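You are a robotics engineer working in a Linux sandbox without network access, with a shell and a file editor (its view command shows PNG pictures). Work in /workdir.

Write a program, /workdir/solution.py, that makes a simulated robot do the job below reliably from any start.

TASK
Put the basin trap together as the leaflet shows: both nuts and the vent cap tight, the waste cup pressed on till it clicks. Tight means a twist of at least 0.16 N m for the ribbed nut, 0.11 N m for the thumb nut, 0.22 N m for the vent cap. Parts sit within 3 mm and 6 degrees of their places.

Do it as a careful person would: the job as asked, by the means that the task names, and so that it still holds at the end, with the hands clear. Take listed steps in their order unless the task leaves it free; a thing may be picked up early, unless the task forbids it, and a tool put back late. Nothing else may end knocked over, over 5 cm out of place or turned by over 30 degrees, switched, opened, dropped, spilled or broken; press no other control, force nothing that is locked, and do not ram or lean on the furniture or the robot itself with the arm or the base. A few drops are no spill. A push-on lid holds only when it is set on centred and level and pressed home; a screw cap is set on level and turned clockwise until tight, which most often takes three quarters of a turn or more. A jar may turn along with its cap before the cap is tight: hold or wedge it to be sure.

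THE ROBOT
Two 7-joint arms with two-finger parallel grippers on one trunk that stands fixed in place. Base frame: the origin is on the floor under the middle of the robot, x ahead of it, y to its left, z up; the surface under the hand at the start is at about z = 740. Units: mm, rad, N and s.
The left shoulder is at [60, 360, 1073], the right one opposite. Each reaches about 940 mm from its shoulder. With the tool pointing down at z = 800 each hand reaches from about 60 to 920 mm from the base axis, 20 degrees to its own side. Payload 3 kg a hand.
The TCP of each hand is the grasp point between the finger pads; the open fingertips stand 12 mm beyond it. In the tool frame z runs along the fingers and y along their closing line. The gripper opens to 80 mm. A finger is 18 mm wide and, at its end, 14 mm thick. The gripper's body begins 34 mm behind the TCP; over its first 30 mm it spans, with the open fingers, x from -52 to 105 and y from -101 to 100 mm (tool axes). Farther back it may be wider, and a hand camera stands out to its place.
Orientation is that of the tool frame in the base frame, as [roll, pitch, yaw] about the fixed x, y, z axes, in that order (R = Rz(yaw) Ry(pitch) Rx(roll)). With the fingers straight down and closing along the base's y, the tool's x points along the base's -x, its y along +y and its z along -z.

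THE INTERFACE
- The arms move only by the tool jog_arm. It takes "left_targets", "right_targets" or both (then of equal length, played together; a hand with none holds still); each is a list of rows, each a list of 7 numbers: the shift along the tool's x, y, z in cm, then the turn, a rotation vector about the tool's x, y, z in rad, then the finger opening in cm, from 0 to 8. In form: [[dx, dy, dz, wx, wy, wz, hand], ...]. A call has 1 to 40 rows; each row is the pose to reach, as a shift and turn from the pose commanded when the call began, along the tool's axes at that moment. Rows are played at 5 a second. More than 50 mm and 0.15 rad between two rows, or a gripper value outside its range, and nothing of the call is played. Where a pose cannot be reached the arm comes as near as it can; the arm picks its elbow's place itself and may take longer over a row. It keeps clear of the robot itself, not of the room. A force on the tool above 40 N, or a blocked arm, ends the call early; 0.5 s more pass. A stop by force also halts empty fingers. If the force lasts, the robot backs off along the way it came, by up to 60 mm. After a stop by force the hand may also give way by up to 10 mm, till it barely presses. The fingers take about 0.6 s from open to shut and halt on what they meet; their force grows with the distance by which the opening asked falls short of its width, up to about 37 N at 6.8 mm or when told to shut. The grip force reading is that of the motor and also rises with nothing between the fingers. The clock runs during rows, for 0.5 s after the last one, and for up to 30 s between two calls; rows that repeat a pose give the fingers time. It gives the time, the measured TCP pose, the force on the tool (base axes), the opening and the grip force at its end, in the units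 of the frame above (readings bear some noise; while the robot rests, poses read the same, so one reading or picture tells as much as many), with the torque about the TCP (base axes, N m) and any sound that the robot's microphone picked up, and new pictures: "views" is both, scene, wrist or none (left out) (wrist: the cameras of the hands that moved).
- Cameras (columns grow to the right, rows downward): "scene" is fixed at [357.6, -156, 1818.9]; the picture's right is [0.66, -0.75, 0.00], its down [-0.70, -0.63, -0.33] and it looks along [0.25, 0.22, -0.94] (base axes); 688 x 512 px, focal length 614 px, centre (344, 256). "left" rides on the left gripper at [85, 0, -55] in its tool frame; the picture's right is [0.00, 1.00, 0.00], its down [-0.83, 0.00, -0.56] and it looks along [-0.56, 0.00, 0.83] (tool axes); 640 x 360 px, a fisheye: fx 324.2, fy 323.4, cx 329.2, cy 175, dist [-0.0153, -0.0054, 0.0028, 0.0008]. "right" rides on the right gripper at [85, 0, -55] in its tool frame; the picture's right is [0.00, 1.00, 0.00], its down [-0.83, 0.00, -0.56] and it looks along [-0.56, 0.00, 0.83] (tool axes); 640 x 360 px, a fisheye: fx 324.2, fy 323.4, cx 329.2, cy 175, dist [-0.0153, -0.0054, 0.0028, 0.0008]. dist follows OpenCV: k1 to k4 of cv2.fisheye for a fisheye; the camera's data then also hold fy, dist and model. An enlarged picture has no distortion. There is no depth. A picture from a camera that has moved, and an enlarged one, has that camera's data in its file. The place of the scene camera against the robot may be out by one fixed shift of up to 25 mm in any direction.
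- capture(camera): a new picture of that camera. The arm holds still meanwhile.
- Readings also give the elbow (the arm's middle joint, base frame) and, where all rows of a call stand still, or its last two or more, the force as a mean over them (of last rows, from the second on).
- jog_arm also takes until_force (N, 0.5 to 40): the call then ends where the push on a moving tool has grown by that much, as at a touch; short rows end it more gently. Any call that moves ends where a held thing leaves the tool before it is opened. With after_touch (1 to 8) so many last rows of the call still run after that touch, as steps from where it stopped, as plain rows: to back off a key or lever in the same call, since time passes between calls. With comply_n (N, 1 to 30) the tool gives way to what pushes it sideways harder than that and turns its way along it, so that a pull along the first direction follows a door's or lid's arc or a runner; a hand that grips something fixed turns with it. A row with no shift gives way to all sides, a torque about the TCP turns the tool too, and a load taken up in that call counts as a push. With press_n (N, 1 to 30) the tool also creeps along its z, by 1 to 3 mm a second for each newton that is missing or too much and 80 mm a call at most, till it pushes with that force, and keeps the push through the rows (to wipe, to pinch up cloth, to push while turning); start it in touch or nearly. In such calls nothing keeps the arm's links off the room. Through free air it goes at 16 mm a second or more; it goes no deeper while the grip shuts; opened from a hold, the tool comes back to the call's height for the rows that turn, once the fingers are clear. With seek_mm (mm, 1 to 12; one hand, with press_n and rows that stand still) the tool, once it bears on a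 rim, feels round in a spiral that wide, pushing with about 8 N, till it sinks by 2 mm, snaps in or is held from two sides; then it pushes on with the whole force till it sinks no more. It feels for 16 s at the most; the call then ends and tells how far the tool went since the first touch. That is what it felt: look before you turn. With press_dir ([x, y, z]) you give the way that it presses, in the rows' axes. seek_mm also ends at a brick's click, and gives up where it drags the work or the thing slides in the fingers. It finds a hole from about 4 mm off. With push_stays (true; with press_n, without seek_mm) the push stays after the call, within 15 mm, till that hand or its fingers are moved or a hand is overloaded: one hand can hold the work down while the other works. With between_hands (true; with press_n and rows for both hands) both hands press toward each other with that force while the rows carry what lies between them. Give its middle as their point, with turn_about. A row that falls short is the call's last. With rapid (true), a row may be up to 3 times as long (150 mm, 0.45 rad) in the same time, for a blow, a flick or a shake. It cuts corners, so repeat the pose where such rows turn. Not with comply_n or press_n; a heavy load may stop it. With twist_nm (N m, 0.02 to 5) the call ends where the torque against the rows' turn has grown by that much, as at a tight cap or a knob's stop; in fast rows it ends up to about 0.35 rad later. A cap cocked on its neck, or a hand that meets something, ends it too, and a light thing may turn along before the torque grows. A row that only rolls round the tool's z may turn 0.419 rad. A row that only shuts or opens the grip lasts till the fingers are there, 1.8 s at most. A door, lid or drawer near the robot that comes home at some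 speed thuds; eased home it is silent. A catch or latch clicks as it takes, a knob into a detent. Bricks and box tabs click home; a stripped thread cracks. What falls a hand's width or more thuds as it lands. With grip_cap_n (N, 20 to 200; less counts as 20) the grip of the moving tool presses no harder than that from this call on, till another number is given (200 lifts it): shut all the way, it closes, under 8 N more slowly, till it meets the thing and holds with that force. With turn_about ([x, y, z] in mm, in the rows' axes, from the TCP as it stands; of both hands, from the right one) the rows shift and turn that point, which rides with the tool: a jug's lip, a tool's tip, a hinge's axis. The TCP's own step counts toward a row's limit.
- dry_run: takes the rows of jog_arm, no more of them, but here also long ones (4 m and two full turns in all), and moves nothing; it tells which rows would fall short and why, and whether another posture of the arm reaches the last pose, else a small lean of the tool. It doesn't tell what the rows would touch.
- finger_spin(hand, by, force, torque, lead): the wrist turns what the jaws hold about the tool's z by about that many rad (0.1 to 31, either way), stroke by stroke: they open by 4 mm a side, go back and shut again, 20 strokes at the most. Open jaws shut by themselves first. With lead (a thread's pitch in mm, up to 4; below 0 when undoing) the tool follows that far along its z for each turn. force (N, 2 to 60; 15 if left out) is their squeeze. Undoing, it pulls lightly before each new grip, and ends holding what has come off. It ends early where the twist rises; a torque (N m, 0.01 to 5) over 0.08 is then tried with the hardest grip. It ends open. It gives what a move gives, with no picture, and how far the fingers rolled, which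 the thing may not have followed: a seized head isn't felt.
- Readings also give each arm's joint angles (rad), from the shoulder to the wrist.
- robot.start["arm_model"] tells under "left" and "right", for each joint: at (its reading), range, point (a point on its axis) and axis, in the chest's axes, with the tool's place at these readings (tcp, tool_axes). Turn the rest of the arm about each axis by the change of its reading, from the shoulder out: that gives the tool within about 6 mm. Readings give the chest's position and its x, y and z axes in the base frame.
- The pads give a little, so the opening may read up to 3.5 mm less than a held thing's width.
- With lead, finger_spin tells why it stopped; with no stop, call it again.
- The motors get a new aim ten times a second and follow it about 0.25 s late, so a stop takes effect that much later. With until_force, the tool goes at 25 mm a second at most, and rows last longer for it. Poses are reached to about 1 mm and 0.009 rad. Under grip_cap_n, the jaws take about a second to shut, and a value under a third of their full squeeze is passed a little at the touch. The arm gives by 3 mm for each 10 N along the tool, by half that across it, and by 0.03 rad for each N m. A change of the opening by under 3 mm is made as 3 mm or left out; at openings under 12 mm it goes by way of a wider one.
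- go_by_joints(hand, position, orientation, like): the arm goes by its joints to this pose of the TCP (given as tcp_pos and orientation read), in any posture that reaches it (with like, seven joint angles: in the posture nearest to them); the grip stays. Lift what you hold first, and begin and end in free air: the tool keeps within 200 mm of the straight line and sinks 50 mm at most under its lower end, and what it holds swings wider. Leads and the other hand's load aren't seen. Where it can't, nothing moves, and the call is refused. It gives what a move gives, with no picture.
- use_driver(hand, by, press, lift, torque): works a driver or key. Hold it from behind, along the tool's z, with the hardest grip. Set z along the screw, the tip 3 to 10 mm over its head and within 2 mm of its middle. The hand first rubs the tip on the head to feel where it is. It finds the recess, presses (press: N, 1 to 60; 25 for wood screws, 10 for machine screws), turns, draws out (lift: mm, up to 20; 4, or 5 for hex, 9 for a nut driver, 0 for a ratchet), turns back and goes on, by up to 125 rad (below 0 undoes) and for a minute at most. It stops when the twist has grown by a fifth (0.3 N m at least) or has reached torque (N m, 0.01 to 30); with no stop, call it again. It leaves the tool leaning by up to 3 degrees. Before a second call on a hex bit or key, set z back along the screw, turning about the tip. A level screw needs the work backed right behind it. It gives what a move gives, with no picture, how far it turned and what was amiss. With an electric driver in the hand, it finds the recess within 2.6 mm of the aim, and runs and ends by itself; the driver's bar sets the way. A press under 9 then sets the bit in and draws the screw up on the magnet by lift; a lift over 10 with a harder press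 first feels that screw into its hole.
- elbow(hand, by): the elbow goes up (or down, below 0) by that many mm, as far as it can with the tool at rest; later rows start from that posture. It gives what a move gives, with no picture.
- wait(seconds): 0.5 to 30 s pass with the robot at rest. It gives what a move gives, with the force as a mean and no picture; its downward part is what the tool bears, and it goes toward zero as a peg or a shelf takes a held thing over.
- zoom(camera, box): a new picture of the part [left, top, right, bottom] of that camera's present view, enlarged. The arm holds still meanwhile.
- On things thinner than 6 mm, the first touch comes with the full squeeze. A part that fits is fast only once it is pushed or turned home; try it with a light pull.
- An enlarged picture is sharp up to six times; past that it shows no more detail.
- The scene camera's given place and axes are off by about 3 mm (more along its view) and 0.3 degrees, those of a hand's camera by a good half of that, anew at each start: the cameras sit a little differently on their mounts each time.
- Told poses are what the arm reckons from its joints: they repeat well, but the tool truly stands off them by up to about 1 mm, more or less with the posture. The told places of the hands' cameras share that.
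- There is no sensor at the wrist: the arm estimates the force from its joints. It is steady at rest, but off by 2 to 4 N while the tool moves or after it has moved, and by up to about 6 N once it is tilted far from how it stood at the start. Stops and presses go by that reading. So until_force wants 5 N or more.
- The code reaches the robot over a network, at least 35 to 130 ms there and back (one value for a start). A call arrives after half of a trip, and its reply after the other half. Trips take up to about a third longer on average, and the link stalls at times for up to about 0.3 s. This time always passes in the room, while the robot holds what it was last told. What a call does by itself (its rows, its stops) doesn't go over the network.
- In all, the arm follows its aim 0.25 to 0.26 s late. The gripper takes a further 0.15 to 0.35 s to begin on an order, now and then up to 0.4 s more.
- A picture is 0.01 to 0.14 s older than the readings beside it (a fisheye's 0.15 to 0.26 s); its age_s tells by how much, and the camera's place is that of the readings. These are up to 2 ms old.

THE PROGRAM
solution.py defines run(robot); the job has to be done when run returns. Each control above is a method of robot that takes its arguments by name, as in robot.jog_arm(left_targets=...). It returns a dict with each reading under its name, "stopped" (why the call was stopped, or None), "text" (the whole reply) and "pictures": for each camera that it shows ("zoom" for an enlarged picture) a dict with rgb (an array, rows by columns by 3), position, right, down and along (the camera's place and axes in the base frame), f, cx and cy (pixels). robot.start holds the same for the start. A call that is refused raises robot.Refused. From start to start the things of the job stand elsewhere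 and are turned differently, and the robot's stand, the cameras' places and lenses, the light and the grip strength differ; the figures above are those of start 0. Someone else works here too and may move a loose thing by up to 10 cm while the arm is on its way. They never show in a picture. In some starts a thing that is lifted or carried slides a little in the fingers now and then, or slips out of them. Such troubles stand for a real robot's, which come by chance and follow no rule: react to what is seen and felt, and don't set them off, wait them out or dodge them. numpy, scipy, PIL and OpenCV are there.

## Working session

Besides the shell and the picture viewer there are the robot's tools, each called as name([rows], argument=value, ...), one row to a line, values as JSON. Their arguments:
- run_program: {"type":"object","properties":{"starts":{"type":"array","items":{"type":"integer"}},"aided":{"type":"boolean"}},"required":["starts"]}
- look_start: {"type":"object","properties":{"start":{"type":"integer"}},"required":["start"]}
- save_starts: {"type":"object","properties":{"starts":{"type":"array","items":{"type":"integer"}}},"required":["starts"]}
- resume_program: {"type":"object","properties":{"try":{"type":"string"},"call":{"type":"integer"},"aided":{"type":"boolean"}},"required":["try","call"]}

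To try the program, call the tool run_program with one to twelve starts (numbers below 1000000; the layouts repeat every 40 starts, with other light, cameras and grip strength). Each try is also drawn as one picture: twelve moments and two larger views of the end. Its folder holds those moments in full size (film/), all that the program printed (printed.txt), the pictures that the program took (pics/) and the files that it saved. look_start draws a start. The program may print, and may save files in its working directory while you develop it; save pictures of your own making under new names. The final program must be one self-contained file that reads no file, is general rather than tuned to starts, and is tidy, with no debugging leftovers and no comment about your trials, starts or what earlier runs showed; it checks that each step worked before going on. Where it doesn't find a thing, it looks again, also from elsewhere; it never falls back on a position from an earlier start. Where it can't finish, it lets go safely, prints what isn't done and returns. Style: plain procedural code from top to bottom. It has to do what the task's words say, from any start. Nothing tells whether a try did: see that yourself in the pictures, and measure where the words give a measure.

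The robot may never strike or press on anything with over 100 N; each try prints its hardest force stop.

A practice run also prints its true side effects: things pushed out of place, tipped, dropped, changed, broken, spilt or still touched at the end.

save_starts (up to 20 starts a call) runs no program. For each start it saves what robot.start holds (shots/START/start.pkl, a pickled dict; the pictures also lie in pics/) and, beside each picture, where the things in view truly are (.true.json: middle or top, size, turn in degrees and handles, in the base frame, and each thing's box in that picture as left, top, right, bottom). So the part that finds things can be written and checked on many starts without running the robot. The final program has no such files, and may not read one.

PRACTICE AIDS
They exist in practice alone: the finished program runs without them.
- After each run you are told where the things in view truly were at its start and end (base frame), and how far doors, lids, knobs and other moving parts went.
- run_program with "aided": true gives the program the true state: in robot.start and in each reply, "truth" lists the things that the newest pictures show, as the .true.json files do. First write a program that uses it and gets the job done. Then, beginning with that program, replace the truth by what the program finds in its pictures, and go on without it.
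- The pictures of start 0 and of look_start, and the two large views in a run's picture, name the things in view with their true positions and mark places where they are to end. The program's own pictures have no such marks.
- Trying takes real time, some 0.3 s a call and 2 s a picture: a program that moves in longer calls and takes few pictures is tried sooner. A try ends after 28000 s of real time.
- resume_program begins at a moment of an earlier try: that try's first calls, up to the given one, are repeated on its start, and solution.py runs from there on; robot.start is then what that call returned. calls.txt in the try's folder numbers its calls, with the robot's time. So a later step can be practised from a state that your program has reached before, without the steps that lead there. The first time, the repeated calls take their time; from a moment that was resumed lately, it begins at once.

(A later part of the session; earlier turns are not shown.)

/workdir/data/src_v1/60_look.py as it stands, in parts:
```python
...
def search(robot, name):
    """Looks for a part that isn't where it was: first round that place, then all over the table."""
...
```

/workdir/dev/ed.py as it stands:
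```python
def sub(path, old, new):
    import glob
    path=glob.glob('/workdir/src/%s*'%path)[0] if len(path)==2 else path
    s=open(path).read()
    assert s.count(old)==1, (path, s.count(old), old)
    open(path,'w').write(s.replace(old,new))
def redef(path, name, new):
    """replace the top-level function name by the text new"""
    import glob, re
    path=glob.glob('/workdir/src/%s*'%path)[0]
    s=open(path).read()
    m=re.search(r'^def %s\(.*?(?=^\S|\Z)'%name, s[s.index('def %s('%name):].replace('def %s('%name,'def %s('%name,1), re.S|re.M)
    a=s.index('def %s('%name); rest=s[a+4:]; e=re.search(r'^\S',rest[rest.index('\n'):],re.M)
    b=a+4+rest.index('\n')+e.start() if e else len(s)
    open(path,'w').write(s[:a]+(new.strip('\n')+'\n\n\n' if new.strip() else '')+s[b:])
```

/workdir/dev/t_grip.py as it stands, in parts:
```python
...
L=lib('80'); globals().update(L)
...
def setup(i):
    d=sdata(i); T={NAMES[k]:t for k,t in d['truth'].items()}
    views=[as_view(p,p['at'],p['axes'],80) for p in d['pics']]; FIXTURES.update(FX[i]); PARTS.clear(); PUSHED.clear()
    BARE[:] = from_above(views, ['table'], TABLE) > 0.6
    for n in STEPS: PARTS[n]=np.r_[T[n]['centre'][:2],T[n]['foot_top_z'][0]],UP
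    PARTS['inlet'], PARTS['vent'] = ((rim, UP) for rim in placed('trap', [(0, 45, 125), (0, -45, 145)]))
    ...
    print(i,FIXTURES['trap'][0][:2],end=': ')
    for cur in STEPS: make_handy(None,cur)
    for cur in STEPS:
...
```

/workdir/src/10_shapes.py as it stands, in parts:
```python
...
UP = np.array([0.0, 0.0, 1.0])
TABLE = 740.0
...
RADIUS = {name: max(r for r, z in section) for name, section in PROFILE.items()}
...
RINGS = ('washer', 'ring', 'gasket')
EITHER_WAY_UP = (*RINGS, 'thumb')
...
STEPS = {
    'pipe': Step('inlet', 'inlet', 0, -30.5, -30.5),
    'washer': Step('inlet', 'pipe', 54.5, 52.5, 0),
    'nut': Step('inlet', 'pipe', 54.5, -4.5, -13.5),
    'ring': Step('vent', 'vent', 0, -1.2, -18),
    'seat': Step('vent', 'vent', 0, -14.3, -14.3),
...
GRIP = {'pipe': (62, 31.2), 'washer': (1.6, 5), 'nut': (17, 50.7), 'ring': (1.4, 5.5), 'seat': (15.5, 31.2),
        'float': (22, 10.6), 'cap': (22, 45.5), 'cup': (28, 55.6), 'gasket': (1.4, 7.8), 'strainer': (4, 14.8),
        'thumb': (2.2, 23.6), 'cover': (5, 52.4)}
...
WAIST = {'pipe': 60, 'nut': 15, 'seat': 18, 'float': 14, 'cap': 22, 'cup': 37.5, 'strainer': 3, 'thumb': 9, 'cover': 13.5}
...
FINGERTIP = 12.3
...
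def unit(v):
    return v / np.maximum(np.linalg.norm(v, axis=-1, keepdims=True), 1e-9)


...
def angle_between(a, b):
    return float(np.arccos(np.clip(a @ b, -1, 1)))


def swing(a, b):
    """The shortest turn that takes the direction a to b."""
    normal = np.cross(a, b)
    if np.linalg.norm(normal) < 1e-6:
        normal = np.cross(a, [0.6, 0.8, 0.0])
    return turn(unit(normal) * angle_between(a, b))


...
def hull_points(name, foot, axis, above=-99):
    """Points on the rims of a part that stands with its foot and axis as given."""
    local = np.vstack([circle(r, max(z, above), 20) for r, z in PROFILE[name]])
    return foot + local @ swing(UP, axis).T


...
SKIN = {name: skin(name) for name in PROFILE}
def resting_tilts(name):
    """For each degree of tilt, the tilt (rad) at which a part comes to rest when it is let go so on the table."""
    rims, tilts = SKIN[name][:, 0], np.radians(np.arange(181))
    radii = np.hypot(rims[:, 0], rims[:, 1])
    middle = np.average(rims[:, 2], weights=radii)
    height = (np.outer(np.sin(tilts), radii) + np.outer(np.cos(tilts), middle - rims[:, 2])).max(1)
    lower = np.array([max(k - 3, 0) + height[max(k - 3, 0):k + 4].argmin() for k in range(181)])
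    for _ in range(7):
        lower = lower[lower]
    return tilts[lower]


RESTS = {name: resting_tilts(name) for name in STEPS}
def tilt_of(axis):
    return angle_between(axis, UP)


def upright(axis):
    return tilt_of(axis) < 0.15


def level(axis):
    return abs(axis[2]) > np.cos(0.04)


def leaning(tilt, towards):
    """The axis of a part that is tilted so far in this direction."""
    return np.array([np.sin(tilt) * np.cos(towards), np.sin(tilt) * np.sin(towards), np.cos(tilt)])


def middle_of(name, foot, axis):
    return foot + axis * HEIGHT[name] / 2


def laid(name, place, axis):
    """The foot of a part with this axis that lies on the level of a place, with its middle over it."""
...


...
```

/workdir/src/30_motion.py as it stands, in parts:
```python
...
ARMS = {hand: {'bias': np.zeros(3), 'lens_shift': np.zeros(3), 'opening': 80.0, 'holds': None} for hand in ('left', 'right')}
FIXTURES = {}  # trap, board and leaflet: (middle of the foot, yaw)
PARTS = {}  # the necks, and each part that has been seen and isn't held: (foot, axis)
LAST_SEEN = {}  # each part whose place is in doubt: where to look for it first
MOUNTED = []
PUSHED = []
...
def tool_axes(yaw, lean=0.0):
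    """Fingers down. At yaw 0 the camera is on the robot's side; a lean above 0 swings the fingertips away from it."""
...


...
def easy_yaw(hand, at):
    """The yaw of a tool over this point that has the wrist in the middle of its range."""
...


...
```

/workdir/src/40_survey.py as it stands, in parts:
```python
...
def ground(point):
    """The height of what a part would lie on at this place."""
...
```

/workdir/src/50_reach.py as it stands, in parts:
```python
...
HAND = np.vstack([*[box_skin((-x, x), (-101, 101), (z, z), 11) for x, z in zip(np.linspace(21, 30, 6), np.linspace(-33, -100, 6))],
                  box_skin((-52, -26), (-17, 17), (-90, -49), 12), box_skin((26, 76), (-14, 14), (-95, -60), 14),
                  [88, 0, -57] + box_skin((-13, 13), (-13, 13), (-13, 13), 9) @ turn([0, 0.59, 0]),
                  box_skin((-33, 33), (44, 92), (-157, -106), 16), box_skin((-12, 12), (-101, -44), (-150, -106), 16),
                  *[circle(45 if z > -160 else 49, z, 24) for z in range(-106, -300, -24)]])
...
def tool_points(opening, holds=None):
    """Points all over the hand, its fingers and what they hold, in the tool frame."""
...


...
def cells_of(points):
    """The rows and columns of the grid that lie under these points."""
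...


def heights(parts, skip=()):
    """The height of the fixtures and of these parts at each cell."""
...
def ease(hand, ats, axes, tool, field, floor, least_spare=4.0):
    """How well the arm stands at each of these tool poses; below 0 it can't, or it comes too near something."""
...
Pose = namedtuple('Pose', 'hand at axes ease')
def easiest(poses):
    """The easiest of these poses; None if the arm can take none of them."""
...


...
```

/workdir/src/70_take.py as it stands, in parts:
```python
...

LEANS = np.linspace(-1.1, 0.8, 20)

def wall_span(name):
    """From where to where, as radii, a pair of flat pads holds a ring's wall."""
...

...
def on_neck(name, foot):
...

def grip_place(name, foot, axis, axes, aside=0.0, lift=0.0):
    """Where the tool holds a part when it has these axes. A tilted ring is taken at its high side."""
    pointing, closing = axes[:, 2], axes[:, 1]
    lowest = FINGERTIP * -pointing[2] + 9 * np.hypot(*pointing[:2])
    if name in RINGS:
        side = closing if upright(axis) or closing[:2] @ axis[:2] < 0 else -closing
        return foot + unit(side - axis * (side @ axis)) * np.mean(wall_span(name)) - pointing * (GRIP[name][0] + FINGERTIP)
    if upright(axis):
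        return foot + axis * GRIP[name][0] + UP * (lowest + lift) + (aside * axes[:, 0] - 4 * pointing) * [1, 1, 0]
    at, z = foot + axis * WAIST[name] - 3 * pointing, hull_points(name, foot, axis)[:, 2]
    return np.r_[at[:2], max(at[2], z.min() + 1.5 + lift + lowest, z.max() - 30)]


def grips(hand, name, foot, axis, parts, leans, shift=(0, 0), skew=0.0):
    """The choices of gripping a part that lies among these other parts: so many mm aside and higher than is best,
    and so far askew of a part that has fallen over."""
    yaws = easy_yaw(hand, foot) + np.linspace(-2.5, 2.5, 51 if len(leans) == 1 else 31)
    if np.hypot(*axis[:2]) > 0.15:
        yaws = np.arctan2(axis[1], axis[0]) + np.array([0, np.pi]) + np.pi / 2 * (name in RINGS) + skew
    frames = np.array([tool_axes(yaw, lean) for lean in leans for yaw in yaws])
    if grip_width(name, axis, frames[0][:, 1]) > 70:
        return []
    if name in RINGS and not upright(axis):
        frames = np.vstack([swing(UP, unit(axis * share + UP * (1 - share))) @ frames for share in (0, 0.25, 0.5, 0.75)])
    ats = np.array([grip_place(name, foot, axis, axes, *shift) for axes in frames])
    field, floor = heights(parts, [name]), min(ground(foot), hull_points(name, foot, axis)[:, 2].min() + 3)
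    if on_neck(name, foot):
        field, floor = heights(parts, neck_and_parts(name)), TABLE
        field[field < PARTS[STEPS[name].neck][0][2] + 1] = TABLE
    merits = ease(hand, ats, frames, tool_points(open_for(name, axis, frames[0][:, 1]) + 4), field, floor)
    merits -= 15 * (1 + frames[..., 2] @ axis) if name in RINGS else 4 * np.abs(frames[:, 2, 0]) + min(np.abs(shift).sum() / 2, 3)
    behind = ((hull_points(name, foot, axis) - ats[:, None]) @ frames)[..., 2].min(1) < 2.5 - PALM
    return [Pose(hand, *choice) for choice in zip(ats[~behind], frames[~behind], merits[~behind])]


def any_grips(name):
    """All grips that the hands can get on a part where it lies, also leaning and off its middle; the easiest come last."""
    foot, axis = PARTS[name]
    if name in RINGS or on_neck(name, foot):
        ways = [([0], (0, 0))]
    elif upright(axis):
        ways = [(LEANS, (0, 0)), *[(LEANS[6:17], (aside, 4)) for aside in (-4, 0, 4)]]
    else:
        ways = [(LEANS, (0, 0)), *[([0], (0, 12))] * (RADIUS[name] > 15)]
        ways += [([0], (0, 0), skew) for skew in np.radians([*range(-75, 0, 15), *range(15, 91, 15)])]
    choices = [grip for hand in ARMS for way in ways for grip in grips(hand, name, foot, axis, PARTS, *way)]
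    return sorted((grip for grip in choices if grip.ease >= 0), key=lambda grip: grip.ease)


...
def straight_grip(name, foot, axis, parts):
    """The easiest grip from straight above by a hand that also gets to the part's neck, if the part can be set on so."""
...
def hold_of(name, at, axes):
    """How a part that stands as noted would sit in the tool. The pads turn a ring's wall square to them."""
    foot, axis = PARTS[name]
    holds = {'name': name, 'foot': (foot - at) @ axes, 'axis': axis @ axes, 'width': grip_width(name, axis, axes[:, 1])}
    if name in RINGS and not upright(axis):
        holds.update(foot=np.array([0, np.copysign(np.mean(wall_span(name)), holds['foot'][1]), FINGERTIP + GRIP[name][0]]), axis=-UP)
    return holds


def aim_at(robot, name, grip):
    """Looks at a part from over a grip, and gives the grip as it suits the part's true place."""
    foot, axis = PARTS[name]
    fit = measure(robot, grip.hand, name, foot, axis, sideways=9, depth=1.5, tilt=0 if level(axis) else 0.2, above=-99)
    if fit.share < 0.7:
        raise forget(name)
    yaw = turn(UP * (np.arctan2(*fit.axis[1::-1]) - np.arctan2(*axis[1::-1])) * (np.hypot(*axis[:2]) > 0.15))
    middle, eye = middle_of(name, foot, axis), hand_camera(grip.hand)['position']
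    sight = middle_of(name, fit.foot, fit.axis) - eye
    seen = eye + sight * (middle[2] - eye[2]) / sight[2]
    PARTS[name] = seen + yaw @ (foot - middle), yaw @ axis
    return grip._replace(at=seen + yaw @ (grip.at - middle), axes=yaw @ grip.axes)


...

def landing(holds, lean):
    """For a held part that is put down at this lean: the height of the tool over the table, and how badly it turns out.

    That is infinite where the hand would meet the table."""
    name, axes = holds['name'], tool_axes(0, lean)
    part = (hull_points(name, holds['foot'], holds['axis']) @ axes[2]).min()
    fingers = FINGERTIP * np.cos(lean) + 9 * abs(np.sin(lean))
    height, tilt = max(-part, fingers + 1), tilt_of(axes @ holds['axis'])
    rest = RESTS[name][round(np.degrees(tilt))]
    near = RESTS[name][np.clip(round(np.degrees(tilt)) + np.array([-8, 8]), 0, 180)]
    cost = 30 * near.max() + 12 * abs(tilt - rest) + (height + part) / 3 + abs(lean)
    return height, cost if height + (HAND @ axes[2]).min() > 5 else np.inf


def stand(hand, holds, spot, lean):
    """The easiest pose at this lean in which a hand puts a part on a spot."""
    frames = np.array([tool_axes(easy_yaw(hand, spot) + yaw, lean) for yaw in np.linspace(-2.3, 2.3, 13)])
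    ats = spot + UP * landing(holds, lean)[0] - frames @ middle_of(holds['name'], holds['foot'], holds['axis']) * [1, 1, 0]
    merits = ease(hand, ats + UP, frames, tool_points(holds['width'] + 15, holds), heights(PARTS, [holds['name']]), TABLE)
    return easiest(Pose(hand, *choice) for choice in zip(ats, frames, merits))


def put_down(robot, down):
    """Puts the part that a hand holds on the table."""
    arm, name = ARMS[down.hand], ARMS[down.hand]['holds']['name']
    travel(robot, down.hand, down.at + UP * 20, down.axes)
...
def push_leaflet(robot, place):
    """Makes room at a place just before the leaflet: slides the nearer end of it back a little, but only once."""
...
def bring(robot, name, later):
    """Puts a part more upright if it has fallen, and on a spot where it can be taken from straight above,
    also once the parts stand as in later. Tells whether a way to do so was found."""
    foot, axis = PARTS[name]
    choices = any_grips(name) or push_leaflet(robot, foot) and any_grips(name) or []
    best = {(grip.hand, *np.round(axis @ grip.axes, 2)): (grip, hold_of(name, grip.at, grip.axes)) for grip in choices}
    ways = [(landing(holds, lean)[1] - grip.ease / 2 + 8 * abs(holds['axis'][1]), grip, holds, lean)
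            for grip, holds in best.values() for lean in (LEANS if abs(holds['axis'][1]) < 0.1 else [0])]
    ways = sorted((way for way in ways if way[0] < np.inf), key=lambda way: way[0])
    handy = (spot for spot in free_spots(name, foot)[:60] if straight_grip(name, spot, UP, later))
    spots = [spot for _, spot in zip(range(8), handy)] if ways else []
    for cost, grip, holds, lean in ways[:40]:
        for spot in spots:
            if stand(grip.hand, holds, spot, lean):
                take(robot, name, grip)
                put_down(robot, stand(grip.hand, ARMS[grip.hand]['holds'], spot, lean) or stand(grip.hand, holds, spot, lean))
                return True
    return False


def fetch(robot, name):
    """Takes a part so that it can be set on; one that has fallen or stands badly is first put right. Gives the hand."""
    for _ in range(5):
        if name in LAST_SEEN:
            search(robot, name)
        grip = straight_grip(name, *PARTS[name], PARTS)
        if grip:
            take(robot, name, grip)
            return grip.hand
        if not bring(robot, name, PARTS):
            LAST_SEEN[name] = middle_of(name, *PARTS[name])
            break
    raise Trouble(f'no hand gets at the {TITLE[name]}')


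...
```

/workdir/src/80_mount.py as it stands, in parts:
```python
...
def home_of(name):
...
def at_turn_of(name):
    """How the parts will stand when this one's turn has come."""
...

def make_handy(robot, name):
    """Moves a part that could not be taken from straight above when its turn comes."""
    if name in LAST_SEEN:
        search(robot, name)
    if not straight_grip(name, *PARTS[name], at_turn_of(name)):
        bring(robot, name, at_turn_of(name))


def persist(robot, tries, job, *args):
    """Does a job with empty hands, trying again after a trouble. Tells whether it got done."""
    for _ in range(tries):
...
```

```bash
cd /workdir; python3 - <<'E'
import sys; sys.path.insert(0,'/workdir/dev')
from ed import *
sub('70','''def any_grips(name):
    """All grips that the hands can get on a part where it lies, also leaning and off its middle; the easiest come last."""
    foot, axis = PARTS[name]
''','''def any_grips(name, without=()):
    """All grips that the hands can get on a part where it lies, if some others were not there; the easiest come last."""
    (foot, axis), parts = PARTS[name], {other: pose for other, pose in PARTS.items() if other not in without}
''')
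sub('70',"grips(hand, name, foot, axis, PARTS, *way)]","grips(hand, name, foot, axis, parts, *way)]")
sub('70',"""    choices = any_grips(name) or push_leaflet(robot, foot) and any_grips(name) or []
    best = {(grip.hand, *np.round(axis @ grip.axes, 2)): (grip, hold_of(name, grip.at, grip.axes)) for grip in choices}
""","""    best = {(grip.hand, *np.round(axis @ grip.axes, 2)): (grip, hold_of(name, grip.at, grip.axes)) for grip in any_grips(name)}
""")
sub('70','''def fetch(robot, name):''','''def make_room(robot, name):
    """Moves what keeps the hands from a part: a neighbour, or else the leaflet. Tells whether it did."""
    foot = PARTS[name][0]
    gaps = {other: np.linalg.norm(PARTS[other][0] - foot) for other in STEPS if other in PARTS and other not in (name, *MOUNTED)}
    near = sorted((other for other in gaps if gaps[other] < 140), key=gaps.get)
    for k, other in enumerate(near):
        if any_grips(name, near[:k + 1]) and bring(robot, other, PARTS):
            return True
    return push_leaflet(robot, foot)


def fetch(robot, name):''')
sub('70',"""    for _ in range(5):
        if name in LAST_SEEN:""","""    for _ in range(7):
        if name in LAST_SEEN:""")
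sub('70',"        if not bring(robot, name, PARTS):\n            LAST","        if not (bring(robot, name, PARTS) or make_room(robot, name)):\n            LAST")
redef('80','make_handy','''
def make_handy(robot, name):
    """Moves a part that could not be taken from straight above when its turn comes."""
    for _ in range(3):
        if name in LAST_SEEN:
            search(robot, name)
        if (straight_grip(name, *PARTS[name], at_turn_of(name)) or bring(robot, name, at_turn_of(name))
                or not make_room(robot, name)):
            return
''')
E
cat dev/t_grip.py | head -40
```

```text
import sys,time,pickle; sys.path.insert(0,'dev')
from util import *; import cv2
L=lib('80'); globals().update(L)
np.set_printoptions(suppress=True,linewidth=220,precision=2)
class R: start=pickle.load(open('shots/11/start.pkl','rb'))
read_start(R)
FX=pickle.load(open('data/fixtures.pkl','rb'))
def fake_take(robot,name,g):
    print('[bring %s %s lean %.2f'%(name,g.hand,-np.arcsin(g.axes[2,0])),end=' '); ARMS[g.hand]['holds']=hold_of(name,g.at,g.axes); del PARTS[name]
def fake_put(robot,d):
    a=ARMS[d.hand]; h,a['holds']=a['holds'],None; foot=d.at+d.axes@h['foot']; ax=d.axes@h['axis']
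    print('->',foot.round(),'tilt %.2f]'%tilt_of(ax),end=' '); PARTS[h['name']]=np.r_[foot[:2],740],UP
def fake_push(robot,place):
    if PUSHED: return False
    PUSHED.append('leaflet'); m,yaw=FIXTURES['leaflet']; sg=np.sign(((place-m)@turn(UP*yaw))[1]); p=placed('leaflet',[0,sg*-120,0]); a=-sg*60/300
    FIXTURES['leaflet']=p+turn(UP*a)@(m-p),yaw+a; print('[push]',end=' '); return True
L['push_leaflet']=fake_push; L['take']=fake_take; L['put_down']=fake_put
def setup(i):
    d=sdata(i); T={NAMES[k]:t for k,t in d['truth'].items()}
    views=[as_view(p,p['at'],p['axes'],80) for p in d['pics']]; FIXTURES.update(FX[i]); PARTS.clear(); PUSHED.clear()
    BARE[:] = from_above(views, ['table'], TABLE) > 0.6
    for n in STEPS: PARTS[n]=np.r_[T[n]['centre'][:2],T[n]['foot_top_z'][0]],UP
    PARTS['inlet'], PARTS['vent'] = ((rim, UP) for rim in placed('trap', [(0, 45, 125), (0, -45, 145)]))
if __name__=='__main__':
  for i in [int(a) for a in sys.argv[1:]]:
    setup(i); t0=time.time()
    print(i,FIXTURES['trap'][0][:2],end=': ')
    for cur in STEPS: make_handy(None,cur)
    for cur in STEPS:
        g=straight_grip(cur,*PARTS[cur],PARTS)
        if not g:
            if not bring(None,cur,PARTS): print('[%s NO WAY]'%cur,end=' ')
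        else:
            h,at,ax,_=g; j,_=elbow_up(h,at[None],ax[None]); sp=within_reach(h,at[None],ax[None])[1]; rm=room(arm_points(h,j,tool_points(open_for(cur)+4)),heights(PARTS,[cur]),PARTS[cur][0][2])
            print('%s:%s%s'%(cur[:4],h[0],'' if rm[0]>=9 and sp[0]>15 else '(room %d spare %d)'%(rm[0],sp[0])),end=' ')
        if cur=='thumb':
            for h in ARMS: ARMS[h]['joints']=elbow_up(h,*[x[None] for x in resting_pose(h)])[0][0]
            for hand,holder in (('right','left'),('left','right')):
                w=easiest(over_neck(hand,'thumb',PARTS)) and side_holds(holder,hand)
                if w: print('(holder %s %d ways, dir %s)'%(holder,len(w),w[0][1][:,2]),end=' '); break
```

```bash
cd /workdir; cat > dev/t_mc.py <<'E'
"""offline Monte Carlo of fallen parts: python3 dev/t_mc.py N layout..."""
import sys,io,contextlib; sys.path.insert(0,'dev')
from t_grip import *
def put(robot,d):
    a=ARMS[d.hand]; h,a['holds']=a['holds'],None; n=h['name']; ax=d.axes@h['axis']; mid=middle_of(n,d.at+d.axes@h['foot'],ax)
    t=RESTS[n][round(np.degrees(tilt_of(ax)))]; ax=leaning(t,np.arctan2(ax[1],ax[0])) if t>0.01 else UP
    if n in EITHER_WAY_UP and ax[2]<-0.9: ax=UP
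    PARTS[n]=laid(n,np.r_[mid[:2],740],ax),ax; print('-> %s %d]'%(mid[:2].round(),np.degrees(t)),end=' ')
L['put_down']=put
rng=np.random.default_rng(1); tot=bad=0
for i in map(int,sys.argv[2:]):
    setup(i)
    with contextlib.redirect_stdout(io.StringIO()):
        for cur in STEPS: make_handy(None,cur)
    for cur in STEPS:
        keep=dict(PARTS); fx=dict(FIXTURES); pushed=list(PUSHED)
        tilts=sorted(set(RESTS[cur].round(3))) if cur not in RINGS else [0]
        for k in range(int(sys.argv[1])):
            t=rng.choice(tilts); ax=leaning(t,rng.uniform(0,6.28)) if t>0.01 else UP
            if cur in EITHER_WAY_UP and ax[2]<-0.9: ax=UP
            field=heights(PARTS,[cur])
            while True:
                s=rng.uniform(0,.6); p=keep[cur][0]*(1-s)+home_of(cur)*s+rng.normal(0,55,3); p[2]=ground(p); foot=laid(cur,p,ax)
                pts=foot+SKIN[cur].reshape(-1,3)@swing(UP,ax).T
                if p[0]>FIXTURES['trap'][0][0]-240 and (field[cells_of(pts)]<=pts[:,2]+1).all(): break
            PARTS[cur]=foot,ax; out=io.StringIO(); ok=False
            with contextlib.redirect_stdout(out):
                for r in range(7):
                    if straight_grip(cur,*PARTS[cur],PARTS): ok=True; break
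                    if not (bring(None,cur,PARTS) or make_room(None,cur)): break
            tot+=1; bad+=not ok
            if not ok or r>3: print(i,cur,'OK' if ok else 'FAIL',r,'from trap',(p-FIXTURES['trap'][0]).round(),'axis',ax,out.getvalue()[:330],flush=True)
            PARTS.clear(); PARTS.update(keep); FIXTURES.update(fx); PUSHED[:]=pushed
        PARTS[cur]=home_of(cur),UP; MOUNTED.append(cur)
    MOUNTED.clear(); print('layout',i,FIXTURES['trap'][0][:2],'failed',bad,'of',tot,flush=True)
E
(timeout 560 python3 dev/t_mc.py 4 0 7 > /tmp/a.txt 2>&1 &) ; timeout 560 python3 dev/t_mc.py 4 17 18 > /tmp/b.txt 2>&1; sleep 5; cat /tmp/a.txt /tmp/b.txt
```

```text
0 cup FAIL 1 from trap [ 65. 127.   0.] axis [ 0.55 -0.81  0.21] [push] 
0 cover FAIL 6 from trap [  -6. -273.    0.] axis [ 0.05 -0.01 -1.  ] [bring cover right lean -0.00 -> [540. 110.] 177] [bring cover left lean -0.00 -> [540. 110.] 177] [bring cover left lean -0.00 -> [540. 110.] 177] [bring cover left lean -0.00 -> [540. 110.] 177] [bring cover left lean -0.00 -> [540. 110.] 177] [bring cover left lean -0.00 -> [540. 110.] 177] [bring cover left lean -0.00 -> [54
layout 0 [690.  71.] failed 2 of 48
7 float FAIL 6 from trap [  52. -243.    0.] axis [-0. -0. -1.] [bring float right lean 0.50 -> [ 420. -280.] 96] [bring float right lean -0.00 -> [ 420. -280.] 90] [bring float right lean 0.10 -> [ 420. -280.] 90] [bring float right lean 0.10 -> [ 420. -280.] 90] [bring float right lean 0.10 -> [ 420. -280.] 90] [bring float right lean 0.10 -> [ 420. -280.] 90] [bring float right lean 0.10 
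7 float FAIL 6 from trap [ -29. -161.    0.] axis [ 0.  0. -1.] [bring float right lean 0.60 -> [ 420. -280.] 96] [bring float right lean -0.00 -> [ 420. -280.] 90] [bring float right lean 0.10 -> [ 420. -280.] 90] [bring float right lean 0.10 -> [ 420. -280.] 90] [bring float right lean 0.10 -> [ 420. -280.] 90] [bring float right lean 0.10 -> [ 420. -280.] 90] [bring float right lean 0.10 
7 cap FAIL 6 from trap [  90. -133.    0.] axis [-0.  0. -1.] [bring cap right lean 0.50 -> [ 510. -460.] 90] [bring cap right lean -0.60 -> [ 510. -460.] 90] [bring cap right lean -0.60 -> [ 510. -460.] 90] [bring cap right lean -0.60 -> [ 510. -460.] 90] [bring cap right lean -0.60 -> [ 510. -460.] 90] [bring cap right lean -0.60 -> [ 510. -460.] 90] [bring cap right lean -0.60 -> [ 510.
7 gasket FAIL 1 from trap [127.  84.   0.] axis [0. 0. 1.] [push] 
7 strainer FAIL 6 from trap [-17. 314.   0.] axis [-0. -0. -1.] [bring strainer left lean -0.00 -> [ 390. -130.] 180] [bring strainer right lean -0.00 -> [ 390. -130.] 180] [bring strainer right lean -0.00 -> [ 390. -130.] 180] [bring strainer right lean -0.00 -> [ 390. -130.] 180] [bring strainer right lean -0.00 -> [ 390. -130.] 180] [bring strainer right lean -0.00 -> [ 390. -130.] 180] [
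7 strainer FAIL 6 from trap [  8. 261.  17.] axis [-0. -0. -1.] [bring strainer right lean -0.00 -> [ 390. -130.] 180] [bring strainer right lean -0.00 -> [ 390. -130.] 180] [bring strainer right lean -0.00 -> [ 390. -130.] 180] [bring strainer right lean -0.00 -> [ 390. -130.] 180] [bring strainer right lean -0.00 -> [ 390. -130.] 180] [bring strainer right lean -0.00 -> [ 390. -130.] 180] 
7 strainer FAIL 6 from trap [109. 304.   0.] axis [-0.  0. -1.] [bring strainer left lean -0.00 -> [ 390. -130.] 180] [bring strainer right lean -0.00 -> [ 390. -130.] 180] [bring strainer right lean -0.00 -> [ 390. -130.] 180] [bring strainer right lean -0.00 -> [ 390. -130.] 180] [bring strainer right lean -0.00 -> [ 390. -130.] 180] [bring strainer right lean -0.00 -> [ 390. -130.] 180] [
7 thumb FAIL 1 from trap [-69. -57.   0.] axis [ 0.98 -0.17 -0.  ] [push] 
17 washer FAIL 1 from trap [162. 120.   0.] axis [0. 0. 1.] [push] 
17 float FAIL 6 from trap [-120.   37.    0.] axis [ 0.77  0.63 -0.11] [bring float right lean 0.30 -> [450. -70.] 90] [bring float right lean 0.10 -> [450. -70.] 90] [bring float right lean 0.10 -> [450. -70.] 90] [bring float right lean 0.10 -> [450. -70.] 90] [bring float right lean 0.10 -> [450. -70.] 90] [bring float right lean 0.10 -> [450. -70.] 90] [bring float right lean 0.10 -> [450. -70.
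17 float FAIL 6 from trap [-101.  -21.    0.] axis [ 0.86 -0.49 -0.11] [bring float left lean 0.30 -> [450. -70.] 90] [bring float left lean 0.10 -> [450. -70.] 90] [bring float left lean 0.10 -> [450. -70.] 90] [bring float left lean 0.10 -> [450. -70.] 90] [bring float left lean 0.10 -> [450. -70.] 90] [bring float left lean 0.10 -> [450. -70.] 90] [bring float left lean 0.10 -> [450. -70.] 90] 
17 thumb FAIL 1 from trap [  -5. -158.    0.] axis [-0.75  0.66 -0.  ] [push] 
17 thumb FAIL 1 from trap [ 42. -82.  12.] axis [0. 0. 1.] [push] 
17 cover FAIL 6 from trap [-124. -232.    0.] axis [-0.04  0.03 -1.  ] [bring cover right lean -0.00 -> [450.  20.] 177] [bring cover left lean -0.00 -> [450.  20.] 177] [bring cover left lean -0.00 -> [450.  20.] 177] [bring cover left lean -0.00 -> [450.  20.] 177] [bring cover left lean -0.00 -> [450.  20.] 177] [bring cover left lean -0.00 -> [450.  20.] 177] [bring cover left lean -0.00 -> [45
17 cover FAIL 6 from trap [-129. -331.    0.] axis [-0.04 -0.04 -1.  ] [bring cover right lean -0.00 -> [450.  20.] 177] [bring cover right lean -0.00 -> [450.  20.] 177] [bring cover right lean -0.00 -> [450.  20.] 177] [bring cover right lean -0.00 -> [450.  20.] 177] [bring cover right lean -0.00 -> [450.  20.] 177] [bring cover right lean -0.00 -> [450.  20.] 177] [bring cover right lean -0.00 
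layout 17 [588. -28.] failed 7 of 48
18 washer FAIL 1 from trap [-35. 100.  12.] axis [0. 0. 1.] [push] 
18 ring FAIL 1 from trap [108. 340.   0.] axis [0. 0. 1.] [push] 
18 float FAIL 6 from trap [ -50. -140.    0.] axis [-0. -0. -1.] [bring float right lean 0.60 -> [630.  80.] 96] [bring float left lean -0.00 -> [630.  80.] 90] [bring float left lean -0.00 -> [630.  80.] 90] [bring float left lean -0.00 -> [630.  80.] 90] [bring float left lean -0.00 -> [630.  80.] 90] [bring float left lean -0.00 -> [630.  80.] 90] [bring float left lean -0.00 -> [630.  80.
18 gasket FAIL 1 from trap [145. 163.   0.] axis [0. 0. 1.] [push] 
18 strainer FAIL 6 from trap [113. 180.   0.] axis [ 0. -0. -1.] [bring strainer left lean -0.60 -> [630. 110.] 180] [bring strainer left lean -0.00 -> [630. 110.] 180] [bring strainer left lean -0.00 -> [630. 110.] 180] [bring strainer left lean -0.00 -> [630. 110.] 180] [bring strainer left lean -0.00 -> [630. 110.] 180] [bring strainer left lean -0.00 -> [630. 110.] 180] [bring strainer le
```

```bash
cd /workdir
cat > /tmp/t.py <<'E'
import sys; sys.path.insert(0,'/workdir/dev')
from t_grip import *
for n in STEPS:
    r=np.degrees(RESTS[n]).round().astype(int); ch=np.flatnonzero(np.diff(r)); print(n,[(int(k),int(r[k])) for k in ch],r[-1])
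setup(17)
for n in ('pipe','washer','nut','ring','seat'): PARTS[n]=home_of(n),UP; MOUNTED.append(n)
for name,tilt in (('float',90),('float',96),('cap',90),('cover',177),('strainer',180)):
  for d in range(0,360,90):
    ax=leaning(np.radians(tilt),np.radians(d)); keep=PARTS[name]; PARTS[name]=laid(name,np.array([450,-70,740.]),ax),ax
    G=[g for g in any_grips(name) if abs(ax@g.axes[:,1])<.1]
    t=[np.degrees(angle_between(-g.axes[:,2],ax)) for g in G]
    W=sorted([(landing(hold_of(name,g.at,g.axes),l)[1],-np.arcsin(g.axes[2,0]),l,np.degrees(tilt_of(tool_axes(0,l)@(ax@g.axes)))) for g in G for l in LEANS])
    print(name,tilt,d,len(G),'leans %.2f..%.2f'%(min(-np.arcsin(g.axes[2,0]) for g in G),max(-np.arcsin(g.axes[2,0]) for g in G)) if G else '',np.array(W[:1]),'least tilt',np.array(min((w for w in W if w[0]<1e9),key=lambda w:w[3])) if G else '')
    PARTS[name]=keep
E
python3 /tmp/t.py
```

```text
pipe [(19, 0), (160, 90)] 180
washer [(81, 0), (98, 90)] 180
nut [(62, 0), (111, 90)] 180
ring [(87, 0), (92, 90)] 180
seat [(41, 0), (46, 45), (121, 73)] 180
float [(26, 0), (94, 90), (164, 96)] 180
cap [(44, 0), (126, 90)] 180
cup [(37, 0), (114, 78), (177, 133)] 180
gasket [(84, 0), (95, 90)] 180
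strainer [(85, 0)] 180
thumb [(67, 0), (112, 90)] 180
cover [(88, 0), (98, 90)] 177
float 90 0 37 leans -0.90..0.50 [[48.32 -0.1   0.   84.27]] least tilt [58.82 -0.   -0.9  38.43]
float 90 90 2 leans -0.90..-0.80 [[49.22 -0.8  -0.9  84.27]] least tilt [49.22 -0.8  -0.9  84.27]
float 90 180 37 leans -0.90..0.50 [[ 2.55 -0.9   0.5   9.79]] least tilt [ 2.55 -0.9   0.5   9.79]
float 90 270 1 leans -0.90..-0.90 [[ 2.55 -0.9   0.5   9.79]] least tilt [ 2.55 -0.9   0.5   9.79]
float 96 0 37 leans -0.90..0.50 [[48.27 -0.2   0.   84.54]] least tilt [57.57 -0.   -0.9  44.43]
float 96 90 2 leans -0.90..-0.80 [[51.07 -0.8  -0.8  96.  ]] least tilt [51.22 -0.8  -0.9  90.27]
float 96 180 37 leans -0.90..0.50 [[ 3.81 -0.9   0.5  15.79]] least tilt [ 4.21  0.5  -0.9  15.79]
float 96 270 1 leans -0.90..-0.90 [[ 3.81 -0.9   0.5  15.79]] least tilt [ 3.81 -0.9   0.5  15.79]
cap 90 0 44 leans -1.00..0.60 [[ 6.75 -0.   -1.1  26.97]] least tilt [ 6.75 -0.   -1.1  26.97]
cap 90 90 4 leans -1.00..-0.70 [[47.82 -0.7  -0.7  90.  ]] least tilt [53.02 -0.7  -1.1  67.08]
cap 90 180 43 leans -1.00..0.60 [[ 0.95 -1.    0.6   1.67]] least tilt [ 0.95 -1.    0.6   1.67]
cap 90 270 6 leans -1.00..0.60 [[ 0.95 -1.    0.6   1.67]] least tilt [ 0.95 -1.    0.6   1.67]
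cover 177 0 1541 leans -0.90..0.50 [[ 92.68  -0.     0.   177.  ]] least tilt [94.16 -0.9   0.6  94.2 ]
cover 177 90 1544 leans -0.90..0.50 [[ 92.68  -0.     0.   177.  ]] least tilt [93.9   0.5  -1.   91.08]
cover 177 180 1545 leans -0.90..0.50 [[ 92.68  -0.     0.   177.  ]] least tilt [93.5  -0.9   0.6  91.06]
cover 177 270 1543 leans -0.90..0.50 [[ 92.68  -0.     0.   177.  ]] least tilt [93.5  -0.9   0.6  91.06]
strainer 180 0 1543 leans -0.90..0.50 [[ 94.25  -0.     0.   180.  ]] least tilt [114.55   0.5   -1.1   88.33]
strainer 180 90 1543 leans -0.90..0.50 [[ 94.25  -0.     0.   180.  ]] least tilt [114.55   0.5   -1.1   88.33]
strainer 180 180 1543 leans -0.90..0.50 [[ 94.25  -0.     0.   180.  ]] least tilt [114.55   0.5   -1.1   88.33]
strainer 180 270 1543 leans -0.90..0.50 [[ 94.25  -0.     0.   180.  ]] least tilt [114.55   0.5   -1.1   88.33]
```

```bash
cd /workdir; python3 - <<'E'
import sys; sys.path.insert(0,'/workdir/dev')
from ed import *
redef('70','grip_place','''
def grip_place(name, foot, axis, axes, aside=0.0, lift=0.0):
    """Where the tool holds a part when it has these axes. A tilted ring is taken at the higher of two sides."""
    pointing, closing = axes[:, 2], axes[:, 1]
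    lowest = FINGERTIP * -pointing[2] + 9 * np.hypot(*pointing[:2])
    if name in RINGS:
        side = closing if upright(axis) or closing[:2] @ axis[:2] < 0 else -closing
        foot = foot + unit(side - axis * (side @ axis)) * np.mean(wall_span(name))
    if upright(axis):
        return foot + axis * GRIP[name][0] + UP * (lowest + lift) + (aside * axes[:, 0] - 4 * pointing) * [1, 1, 0]
    if name in RINGS:
        return foot - pointing * (GRIP[name][0] + FINGERTIP)
    at, z = foot + axis * WAIST[name] - 3 * pointing, hull_points(name, foot, axis)[:, 2]
    return np.r_[at[:2], max(at[2], z.min() + 1.5 + lift + lowest, z.max() - 30)]
''')
sub('70',"    if np.hypot(*axis[:2]) > 0.15:\n        yaws =","    if on_its_side(axis) and (name not in RINGS or on_neck(name, foot)):\n        yaws =")
sub('70',"* (np.hypot(*axis[:2]) > 0.15))","* on_its_side(axis))")
sub('70',"for share in (0, 0.25, 0.5, 0.75)])","for share in (0, 0.25, 0.5, 0.75, 1)])")
sub('10','''def level(axis):''','''def on_its_side(axis):
    return np.hypot(*axis[:2]) > 0.15


def level(axis):''')
redef('70','any_grips','''
def any_grips(name, without=()):
    """All grips that the hands can get on a part where it lies, if some others were not there; the easiest come last."""
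    (foot, axis), parts = PARTS[name], {other: pose for other, pose in PARTS.items() if other not in without}
    few = (-0.6, -0.4, -0.2, 0, 0.2, 0.4)
    if on_neck(name, foot):
        ways = [([0], (0, 0))]
    elif name in RINGS:
        ways = [(few, (0, 0))]
    elif upright(axis):
        ways = [(LEANS, (0, 0)), *[(few, (aside, 4)) for aside in (-4, 0, 4)]]
    else:
        ways = [(LEANS, (0, 0)), *[([0], (0, 12))] * (RADIUS[name] > 15)]
        ways += [(few, (0, 0), skew) for skew in np.radians(range(-75, 91, 15)) if skew and on_its_side(axis)]
    choices = [grip for hand in ARMS for way in ways for grip in grips(hand, name, foot, axis, parts, *way)]
    return sorted((grip for grip in choices if grip.ease >= 0), key=lambda grip: grip.ease)
''')
sub('70',"""        holds.update(foot=np.array([0, np.copysign(np.mean(wall_span(name)), holds['foot'][1]), FINGERTIP + GRIP[name][0]]), axis=-UP)
""","""        holds['foot'] = np.array([0, np.copysign(np.mean(wall_span(name)), holds['foot'][1]), FINGERTIP + GRIP[name][0]])
        holds['axis'] = unit(holds['axis'] * [1, 0, 1] - 0.05 * UP)
""")
redef('70','landing','''
def landing(holds, lean):
    """For a held part that is put down at this lean: the height of the tool over the table, and how badly it turns out."""
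    name, axes = holds['name'], tool_axes(0, lean)
    part = (hull_points(name, holds['foot'], holds['axis']) @ axes[2]).min()
    height = max(-part, FINGERTIP * np.cos(lean) + 9 * abs(np.sin(lean)) + 1, 6 - (HAND @ axes[2]).min())
    tilt = round(np.degrees(tilt_of(axes @ holds['axis'])))
    rests = RESTS[name][np.clip([tilt, tilt - 8, tilt + 8], 0, 180)]
    return height, 30 * rests.max() + 12 * abs(np.radians(tilt) - rests[0]) + 1.5 * (height + part) + abs(lean)
''')
redef('70','stand','''
def stand(hand, holds, spot, lean):
    """The best pose at this lean in which a hand puts a part on a spot.

    A part that stays on its side is laid with its top toward the robot, where the hand can lean furthest over it."""
    frames = np.array([tool_axes(easy_yaw(hand, spot) + yaw, lean) for yaw in np.linspace(-2.4, 2.4, 17)])
    ats = spot + UP * landing(holds, lean)[0] - frames @ middle_of(holds['name'], holds['foot'], holds['axis']) * [1, 1, 0]
    merits = ease(hand, ats + UP, frames, tool_points(holds['width'] + 15, holds), heights(PARTS, [holds['name']]), TABLE)
    merits += (merits >= 0) * 8 * (1 - (frames @ holds['axis'])[:, 0])
    return easiest(Pose(hand, *choice) for choice in zip(ats, frames, merits))
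''')
sub('70',"""    ways = [(landing(holds, lean)[1] - grip.ease / 2 + 8 * abs(holds['axis'][1]), grip, holds, lean)
            for grip, holds in best.values() for lean in (LEANS if abs(holds['axis'][1]) < 0.1 else [0])]
    ways = sorted((way for way in ways if way[0] < np.inf), key=lambda way: way[0])
""","""    ways = [(landing(holds, lean)[1] - grip.ease / 2 + 8 * abs(holds['axis'][1]), grip, holds, lean)
            for grip, holds in best.values() for lean in (LEANS if abs(holds['axis'][1]) < 0.1 else [-np.arcsin(grip.axes[2, 0])])]
    ways.sort(key=lambda way: way[0])
""")
sub('70',"LEANS = np.linspace(-1.1, 0.8, 20)","LEANS = np.linspace(-1.5, 0.8, 24)")
sub('70',"    for cost, grip, holds, lean in ways[:40]:","    for cost, grip, holds, lean in ways[:20] + ways[20::8][:20]:")
E
(timeout 570 python3 dev/t_mc.py 4 0 7 > /tmp/a.txt 2>&1 &) ; timeout 570 python3 dev/t_mc.py 4 17 18 > /tmp/b.txt 2>&1; sleep 5; cat /tmp/a.txt /tmp/b.txt | cut -c1-330
```

```text
layout 0 [690.  71.] failed 0 of 48
7 float FAIL 6 from trap [  52. -243.    0.] axis [-0. -0. -1.] [bring float right lean -1.00 -> [ 420. -280.] 96] [bring float right lean 0.10 -> [ 420. -280.] 90] [bring float right lean 0.10 -> [ 420. -280.] 90] [bring float right lean 0.10 -> [ 420. -280.] 90] [bring float right lean 0.10 -> [ 420. -280.] 90] [bring float ri
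7 float FAIL 6 from trap [ -76. -182.    0.] axis [-0.  0. -1.] [bring float right lean -1.00 -> [ 420. -280.] 96] [bring float right lean 0.10 -> [ 420. -280.] 90] [bring float right lean 0.10 -> [ 420. -280.] 90] [bring float right lean 0.10 -> [ 420. -280.] 90] [bring float right lean 0.10 -> [ 420. -280.] 90] [bring float ri
7 float FAIL 6 from trap [ -29. -161.    0.] axis [ 0.  0. -1.] [bring float right lean 0.60 -> [ 420. -280.] 96] [bring float left lean 0.30 -> [ 420. -280.] 90] [bring float right lean -0.00 -> [ 420. -280.] 90] [bring float right lean 0.10 -> [ 420. -280.] 90] [bring float right lean 0.10 -> [ 420. -280.] 90] [bring float rig
7 thumb FAIL 1 from trap [-69. -57.   0.] axis [ 0.98 -0.17 -0.  ] [push] 
layout 7 [ 537. -229.] failed 4 of 96
17 float FAIL 6 from trap [-120.   37.    0.] axis [ 0.77  0.63 -0.11] [bring float right lean 0.30 -> [450. -70.] 90] [bring float left lean -0.80 -> [450. -70.] 90] [bring float left lean -0.80 -> [450. -70.] 90] [bring float left lean -0.80 -> [450. -70.] 90] [bring float left lean -0.80 -> [450. -70.] 90] [bring float left l
17 thumb FAIL 1 from trap [  -5. -158.    0.] axis [-0.75  0.66 -0.  ] [push] 
17 thumb FAIL 1 from trap [ 42. -82.  12.] axis [0. 0. 1.] [push] 
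layout 17 [588. -28.] failed 3 of 48
18 gasket FAIL 1 from trap [145. 163.   0.] axis [0. 0. 1.] [push] 
layout 18 [786.  71.] failed 4 of 96
```

```bash
cd /workdir; cat > /tmp/t.py <<'E'
import sys; sys.path.insert(0,'/workdir/dev')
from t_grip import *
for lay,p in ((7,[420,-280,740.]),(17,[450,-70,740.])):
  setup(lay); MOUNTED.clear()
  for n in ('pipe','washer','nut','ring','seat'): PARTS[n]=home_of(n),UP; MOUNTED.append(n)
  print({n:v[0].round().tolist() for n,v in PARTS.items() if n not in MOUNTED})
  for name,tilt in (('float',90),):
   for d in range(0,360,45):
    ax=leaning(np.radians(tilt),np.radians(d)); keep=PARTS[name]; PARTS[name]=laid(name,np.array(p),ax),ax
    G=[g for g in any_grips(name) if abs(ax@g.axes[:,1])<.1]
    W=sorted([(landing(hold_of(name,g.at,g.axes),l)[1],-np.arcsin(g.axes[2,0]),l,np.degrees(tilt_of(tool_axes(0,l)@(ax@g.axes)))) for g in G for l in LEANS])
    print(name,tilt,d,len(G),'leans %.2f..%.2f'%(min(-np.arcsin(g.axes[2,0]) for g in G),max(-np.arcsin(g.axes[2,0]) for g in G)) if G else '',np.array(W[:1]),end=' ')
    bring(None,name,PARTS); print()
    PARTS[name]=keep
E
python3 /tmp/t.py
```

```text
{'float': [466.0, -539.0, 740.0], 'cap': [643.0, -345.0, 740.0], 'cup': [383.0, 123.0, 740.0], 'gasket': [571.0, 25.0, 757.0], 'strainer': [588.0, 109.0, 757.0], 'thumb': [362.0, -231.0, 740.0], 'cover': [408.0, -382.0, 740.0], 'inlet': [537.0, -184.0, 865.0], 'vent': [537.0, -274.0, 885.0]}
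float 90 0 24 leans -0.90..0.50 [[48.38 -0.1  -0.   84.27]] [bring float right lean -0.00 -> [ 408. -291.  748.] tilt 1.47] 
float 90 45 14 leans -0.70..0.50 [[43.77 -0.   -1.3  15.52]] [bring float left lean -0.00 -> [ 416. -280.  768.] tilt 0.27] 
float 90 90 0  [] [bring float right lean 0.40 -> [ 424. -296.  748.] tilt 1.57] 
float 90 135 10 leans -0.70..0.50 [[ 2.99  0.5  -0.9   9.79]] [bring float left lean 0.50 -> [ 417. -280.  741.] tilt 0.17] 
float 90 180 23 leans -0.80..0.50 [[ 2.99  0.5  -0.9   9.79]] [bring float left lean 0.50 -> [ 417. -280.  741.] tilt 0.17] 
float 90 225 12 leans -0.70..0.50 [[ 2.99  0.5  -0.9   9.79]] [bring float right lean 0.50 -> [ 418. -248.  741.] tilt 0.17] 
float 90 270 0  [] [bring float right lean -0.00 -> [ 431. -268.  748.] tilt 1.57] 
float 90 315 17 leans -0.70..0.50 [[48.68 -0.2  -0.3  84.27]] [bring float left lean 0.30 -> [ 407. -270.  748.] tilt 1.47] 
{'float': [415.0, 73.0, 740.0], 'cap': [419.0, -397.0, 740.0], 'cup': [596.0, 223.0, 740.0], 'gasket': [747.0, 242.0, 757.0], 'strainer': [744.0, 327.0, 757.0], 'thumb': [625.0, -226.0, 740.0], 'cover': [495.0, -287.0, 740.0], 'inlet': [588.0, 17.0, 865.0], 'vent': [588.0, -73.0, 885.0]}
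float 90 0 37 leans -0.90..0.50 [[43.73 -0.   -1.3  15.52]] [bring float left lean -0.00 -> [447. -73. 768.] tilt 0.27] 
float 90 45 34 leans -0.90..0.40 [[22.77  0.2  -1.1  15.52]] [bring float left lean 0.20 -> [449. -74. 754.] tilt 0.27] 
float 90 90 2 leans -0.90..-0.80 [[49.28 -0.8  -0.9  84.27]] [bring float left lean -0.80 -> [449. -86. 748.] tilt 1.47] 
float 90 135 37 leans -0.90..0.50 [[ 2.59 -0.9   0.5   9.79]] [bring float left lean 0.50 -> [450. -73. 741.] tilt 0.17] 
float 90 180 37 leans -0.90..0.50 [[ 2.59 -0.9   0.5   9.79]] [bring float right lean 0.50 -> [449. -68. 741.] tilt 0.17] 
float 90 225 34 leans -0.90..0.50 [[ 2.59 -0.9   0.5   9.79]] [bring float right lean 0.50 -> [449. -68. 741.] tilt 0.17] 
float 90 270 1 leans -0.90..-0.90 [[ 2.59 -0.9   0.5   9.79]] [bring float left lean -0.90 -> [449. -68. 741.] tilt 0.17] 
float 90 315 37 leans -0.90..0.50 [[11.77  0.3  -1.   15.52]] [bring float right lean 0.30 -> [448. -66. 747.] tilt 0.27] 
```

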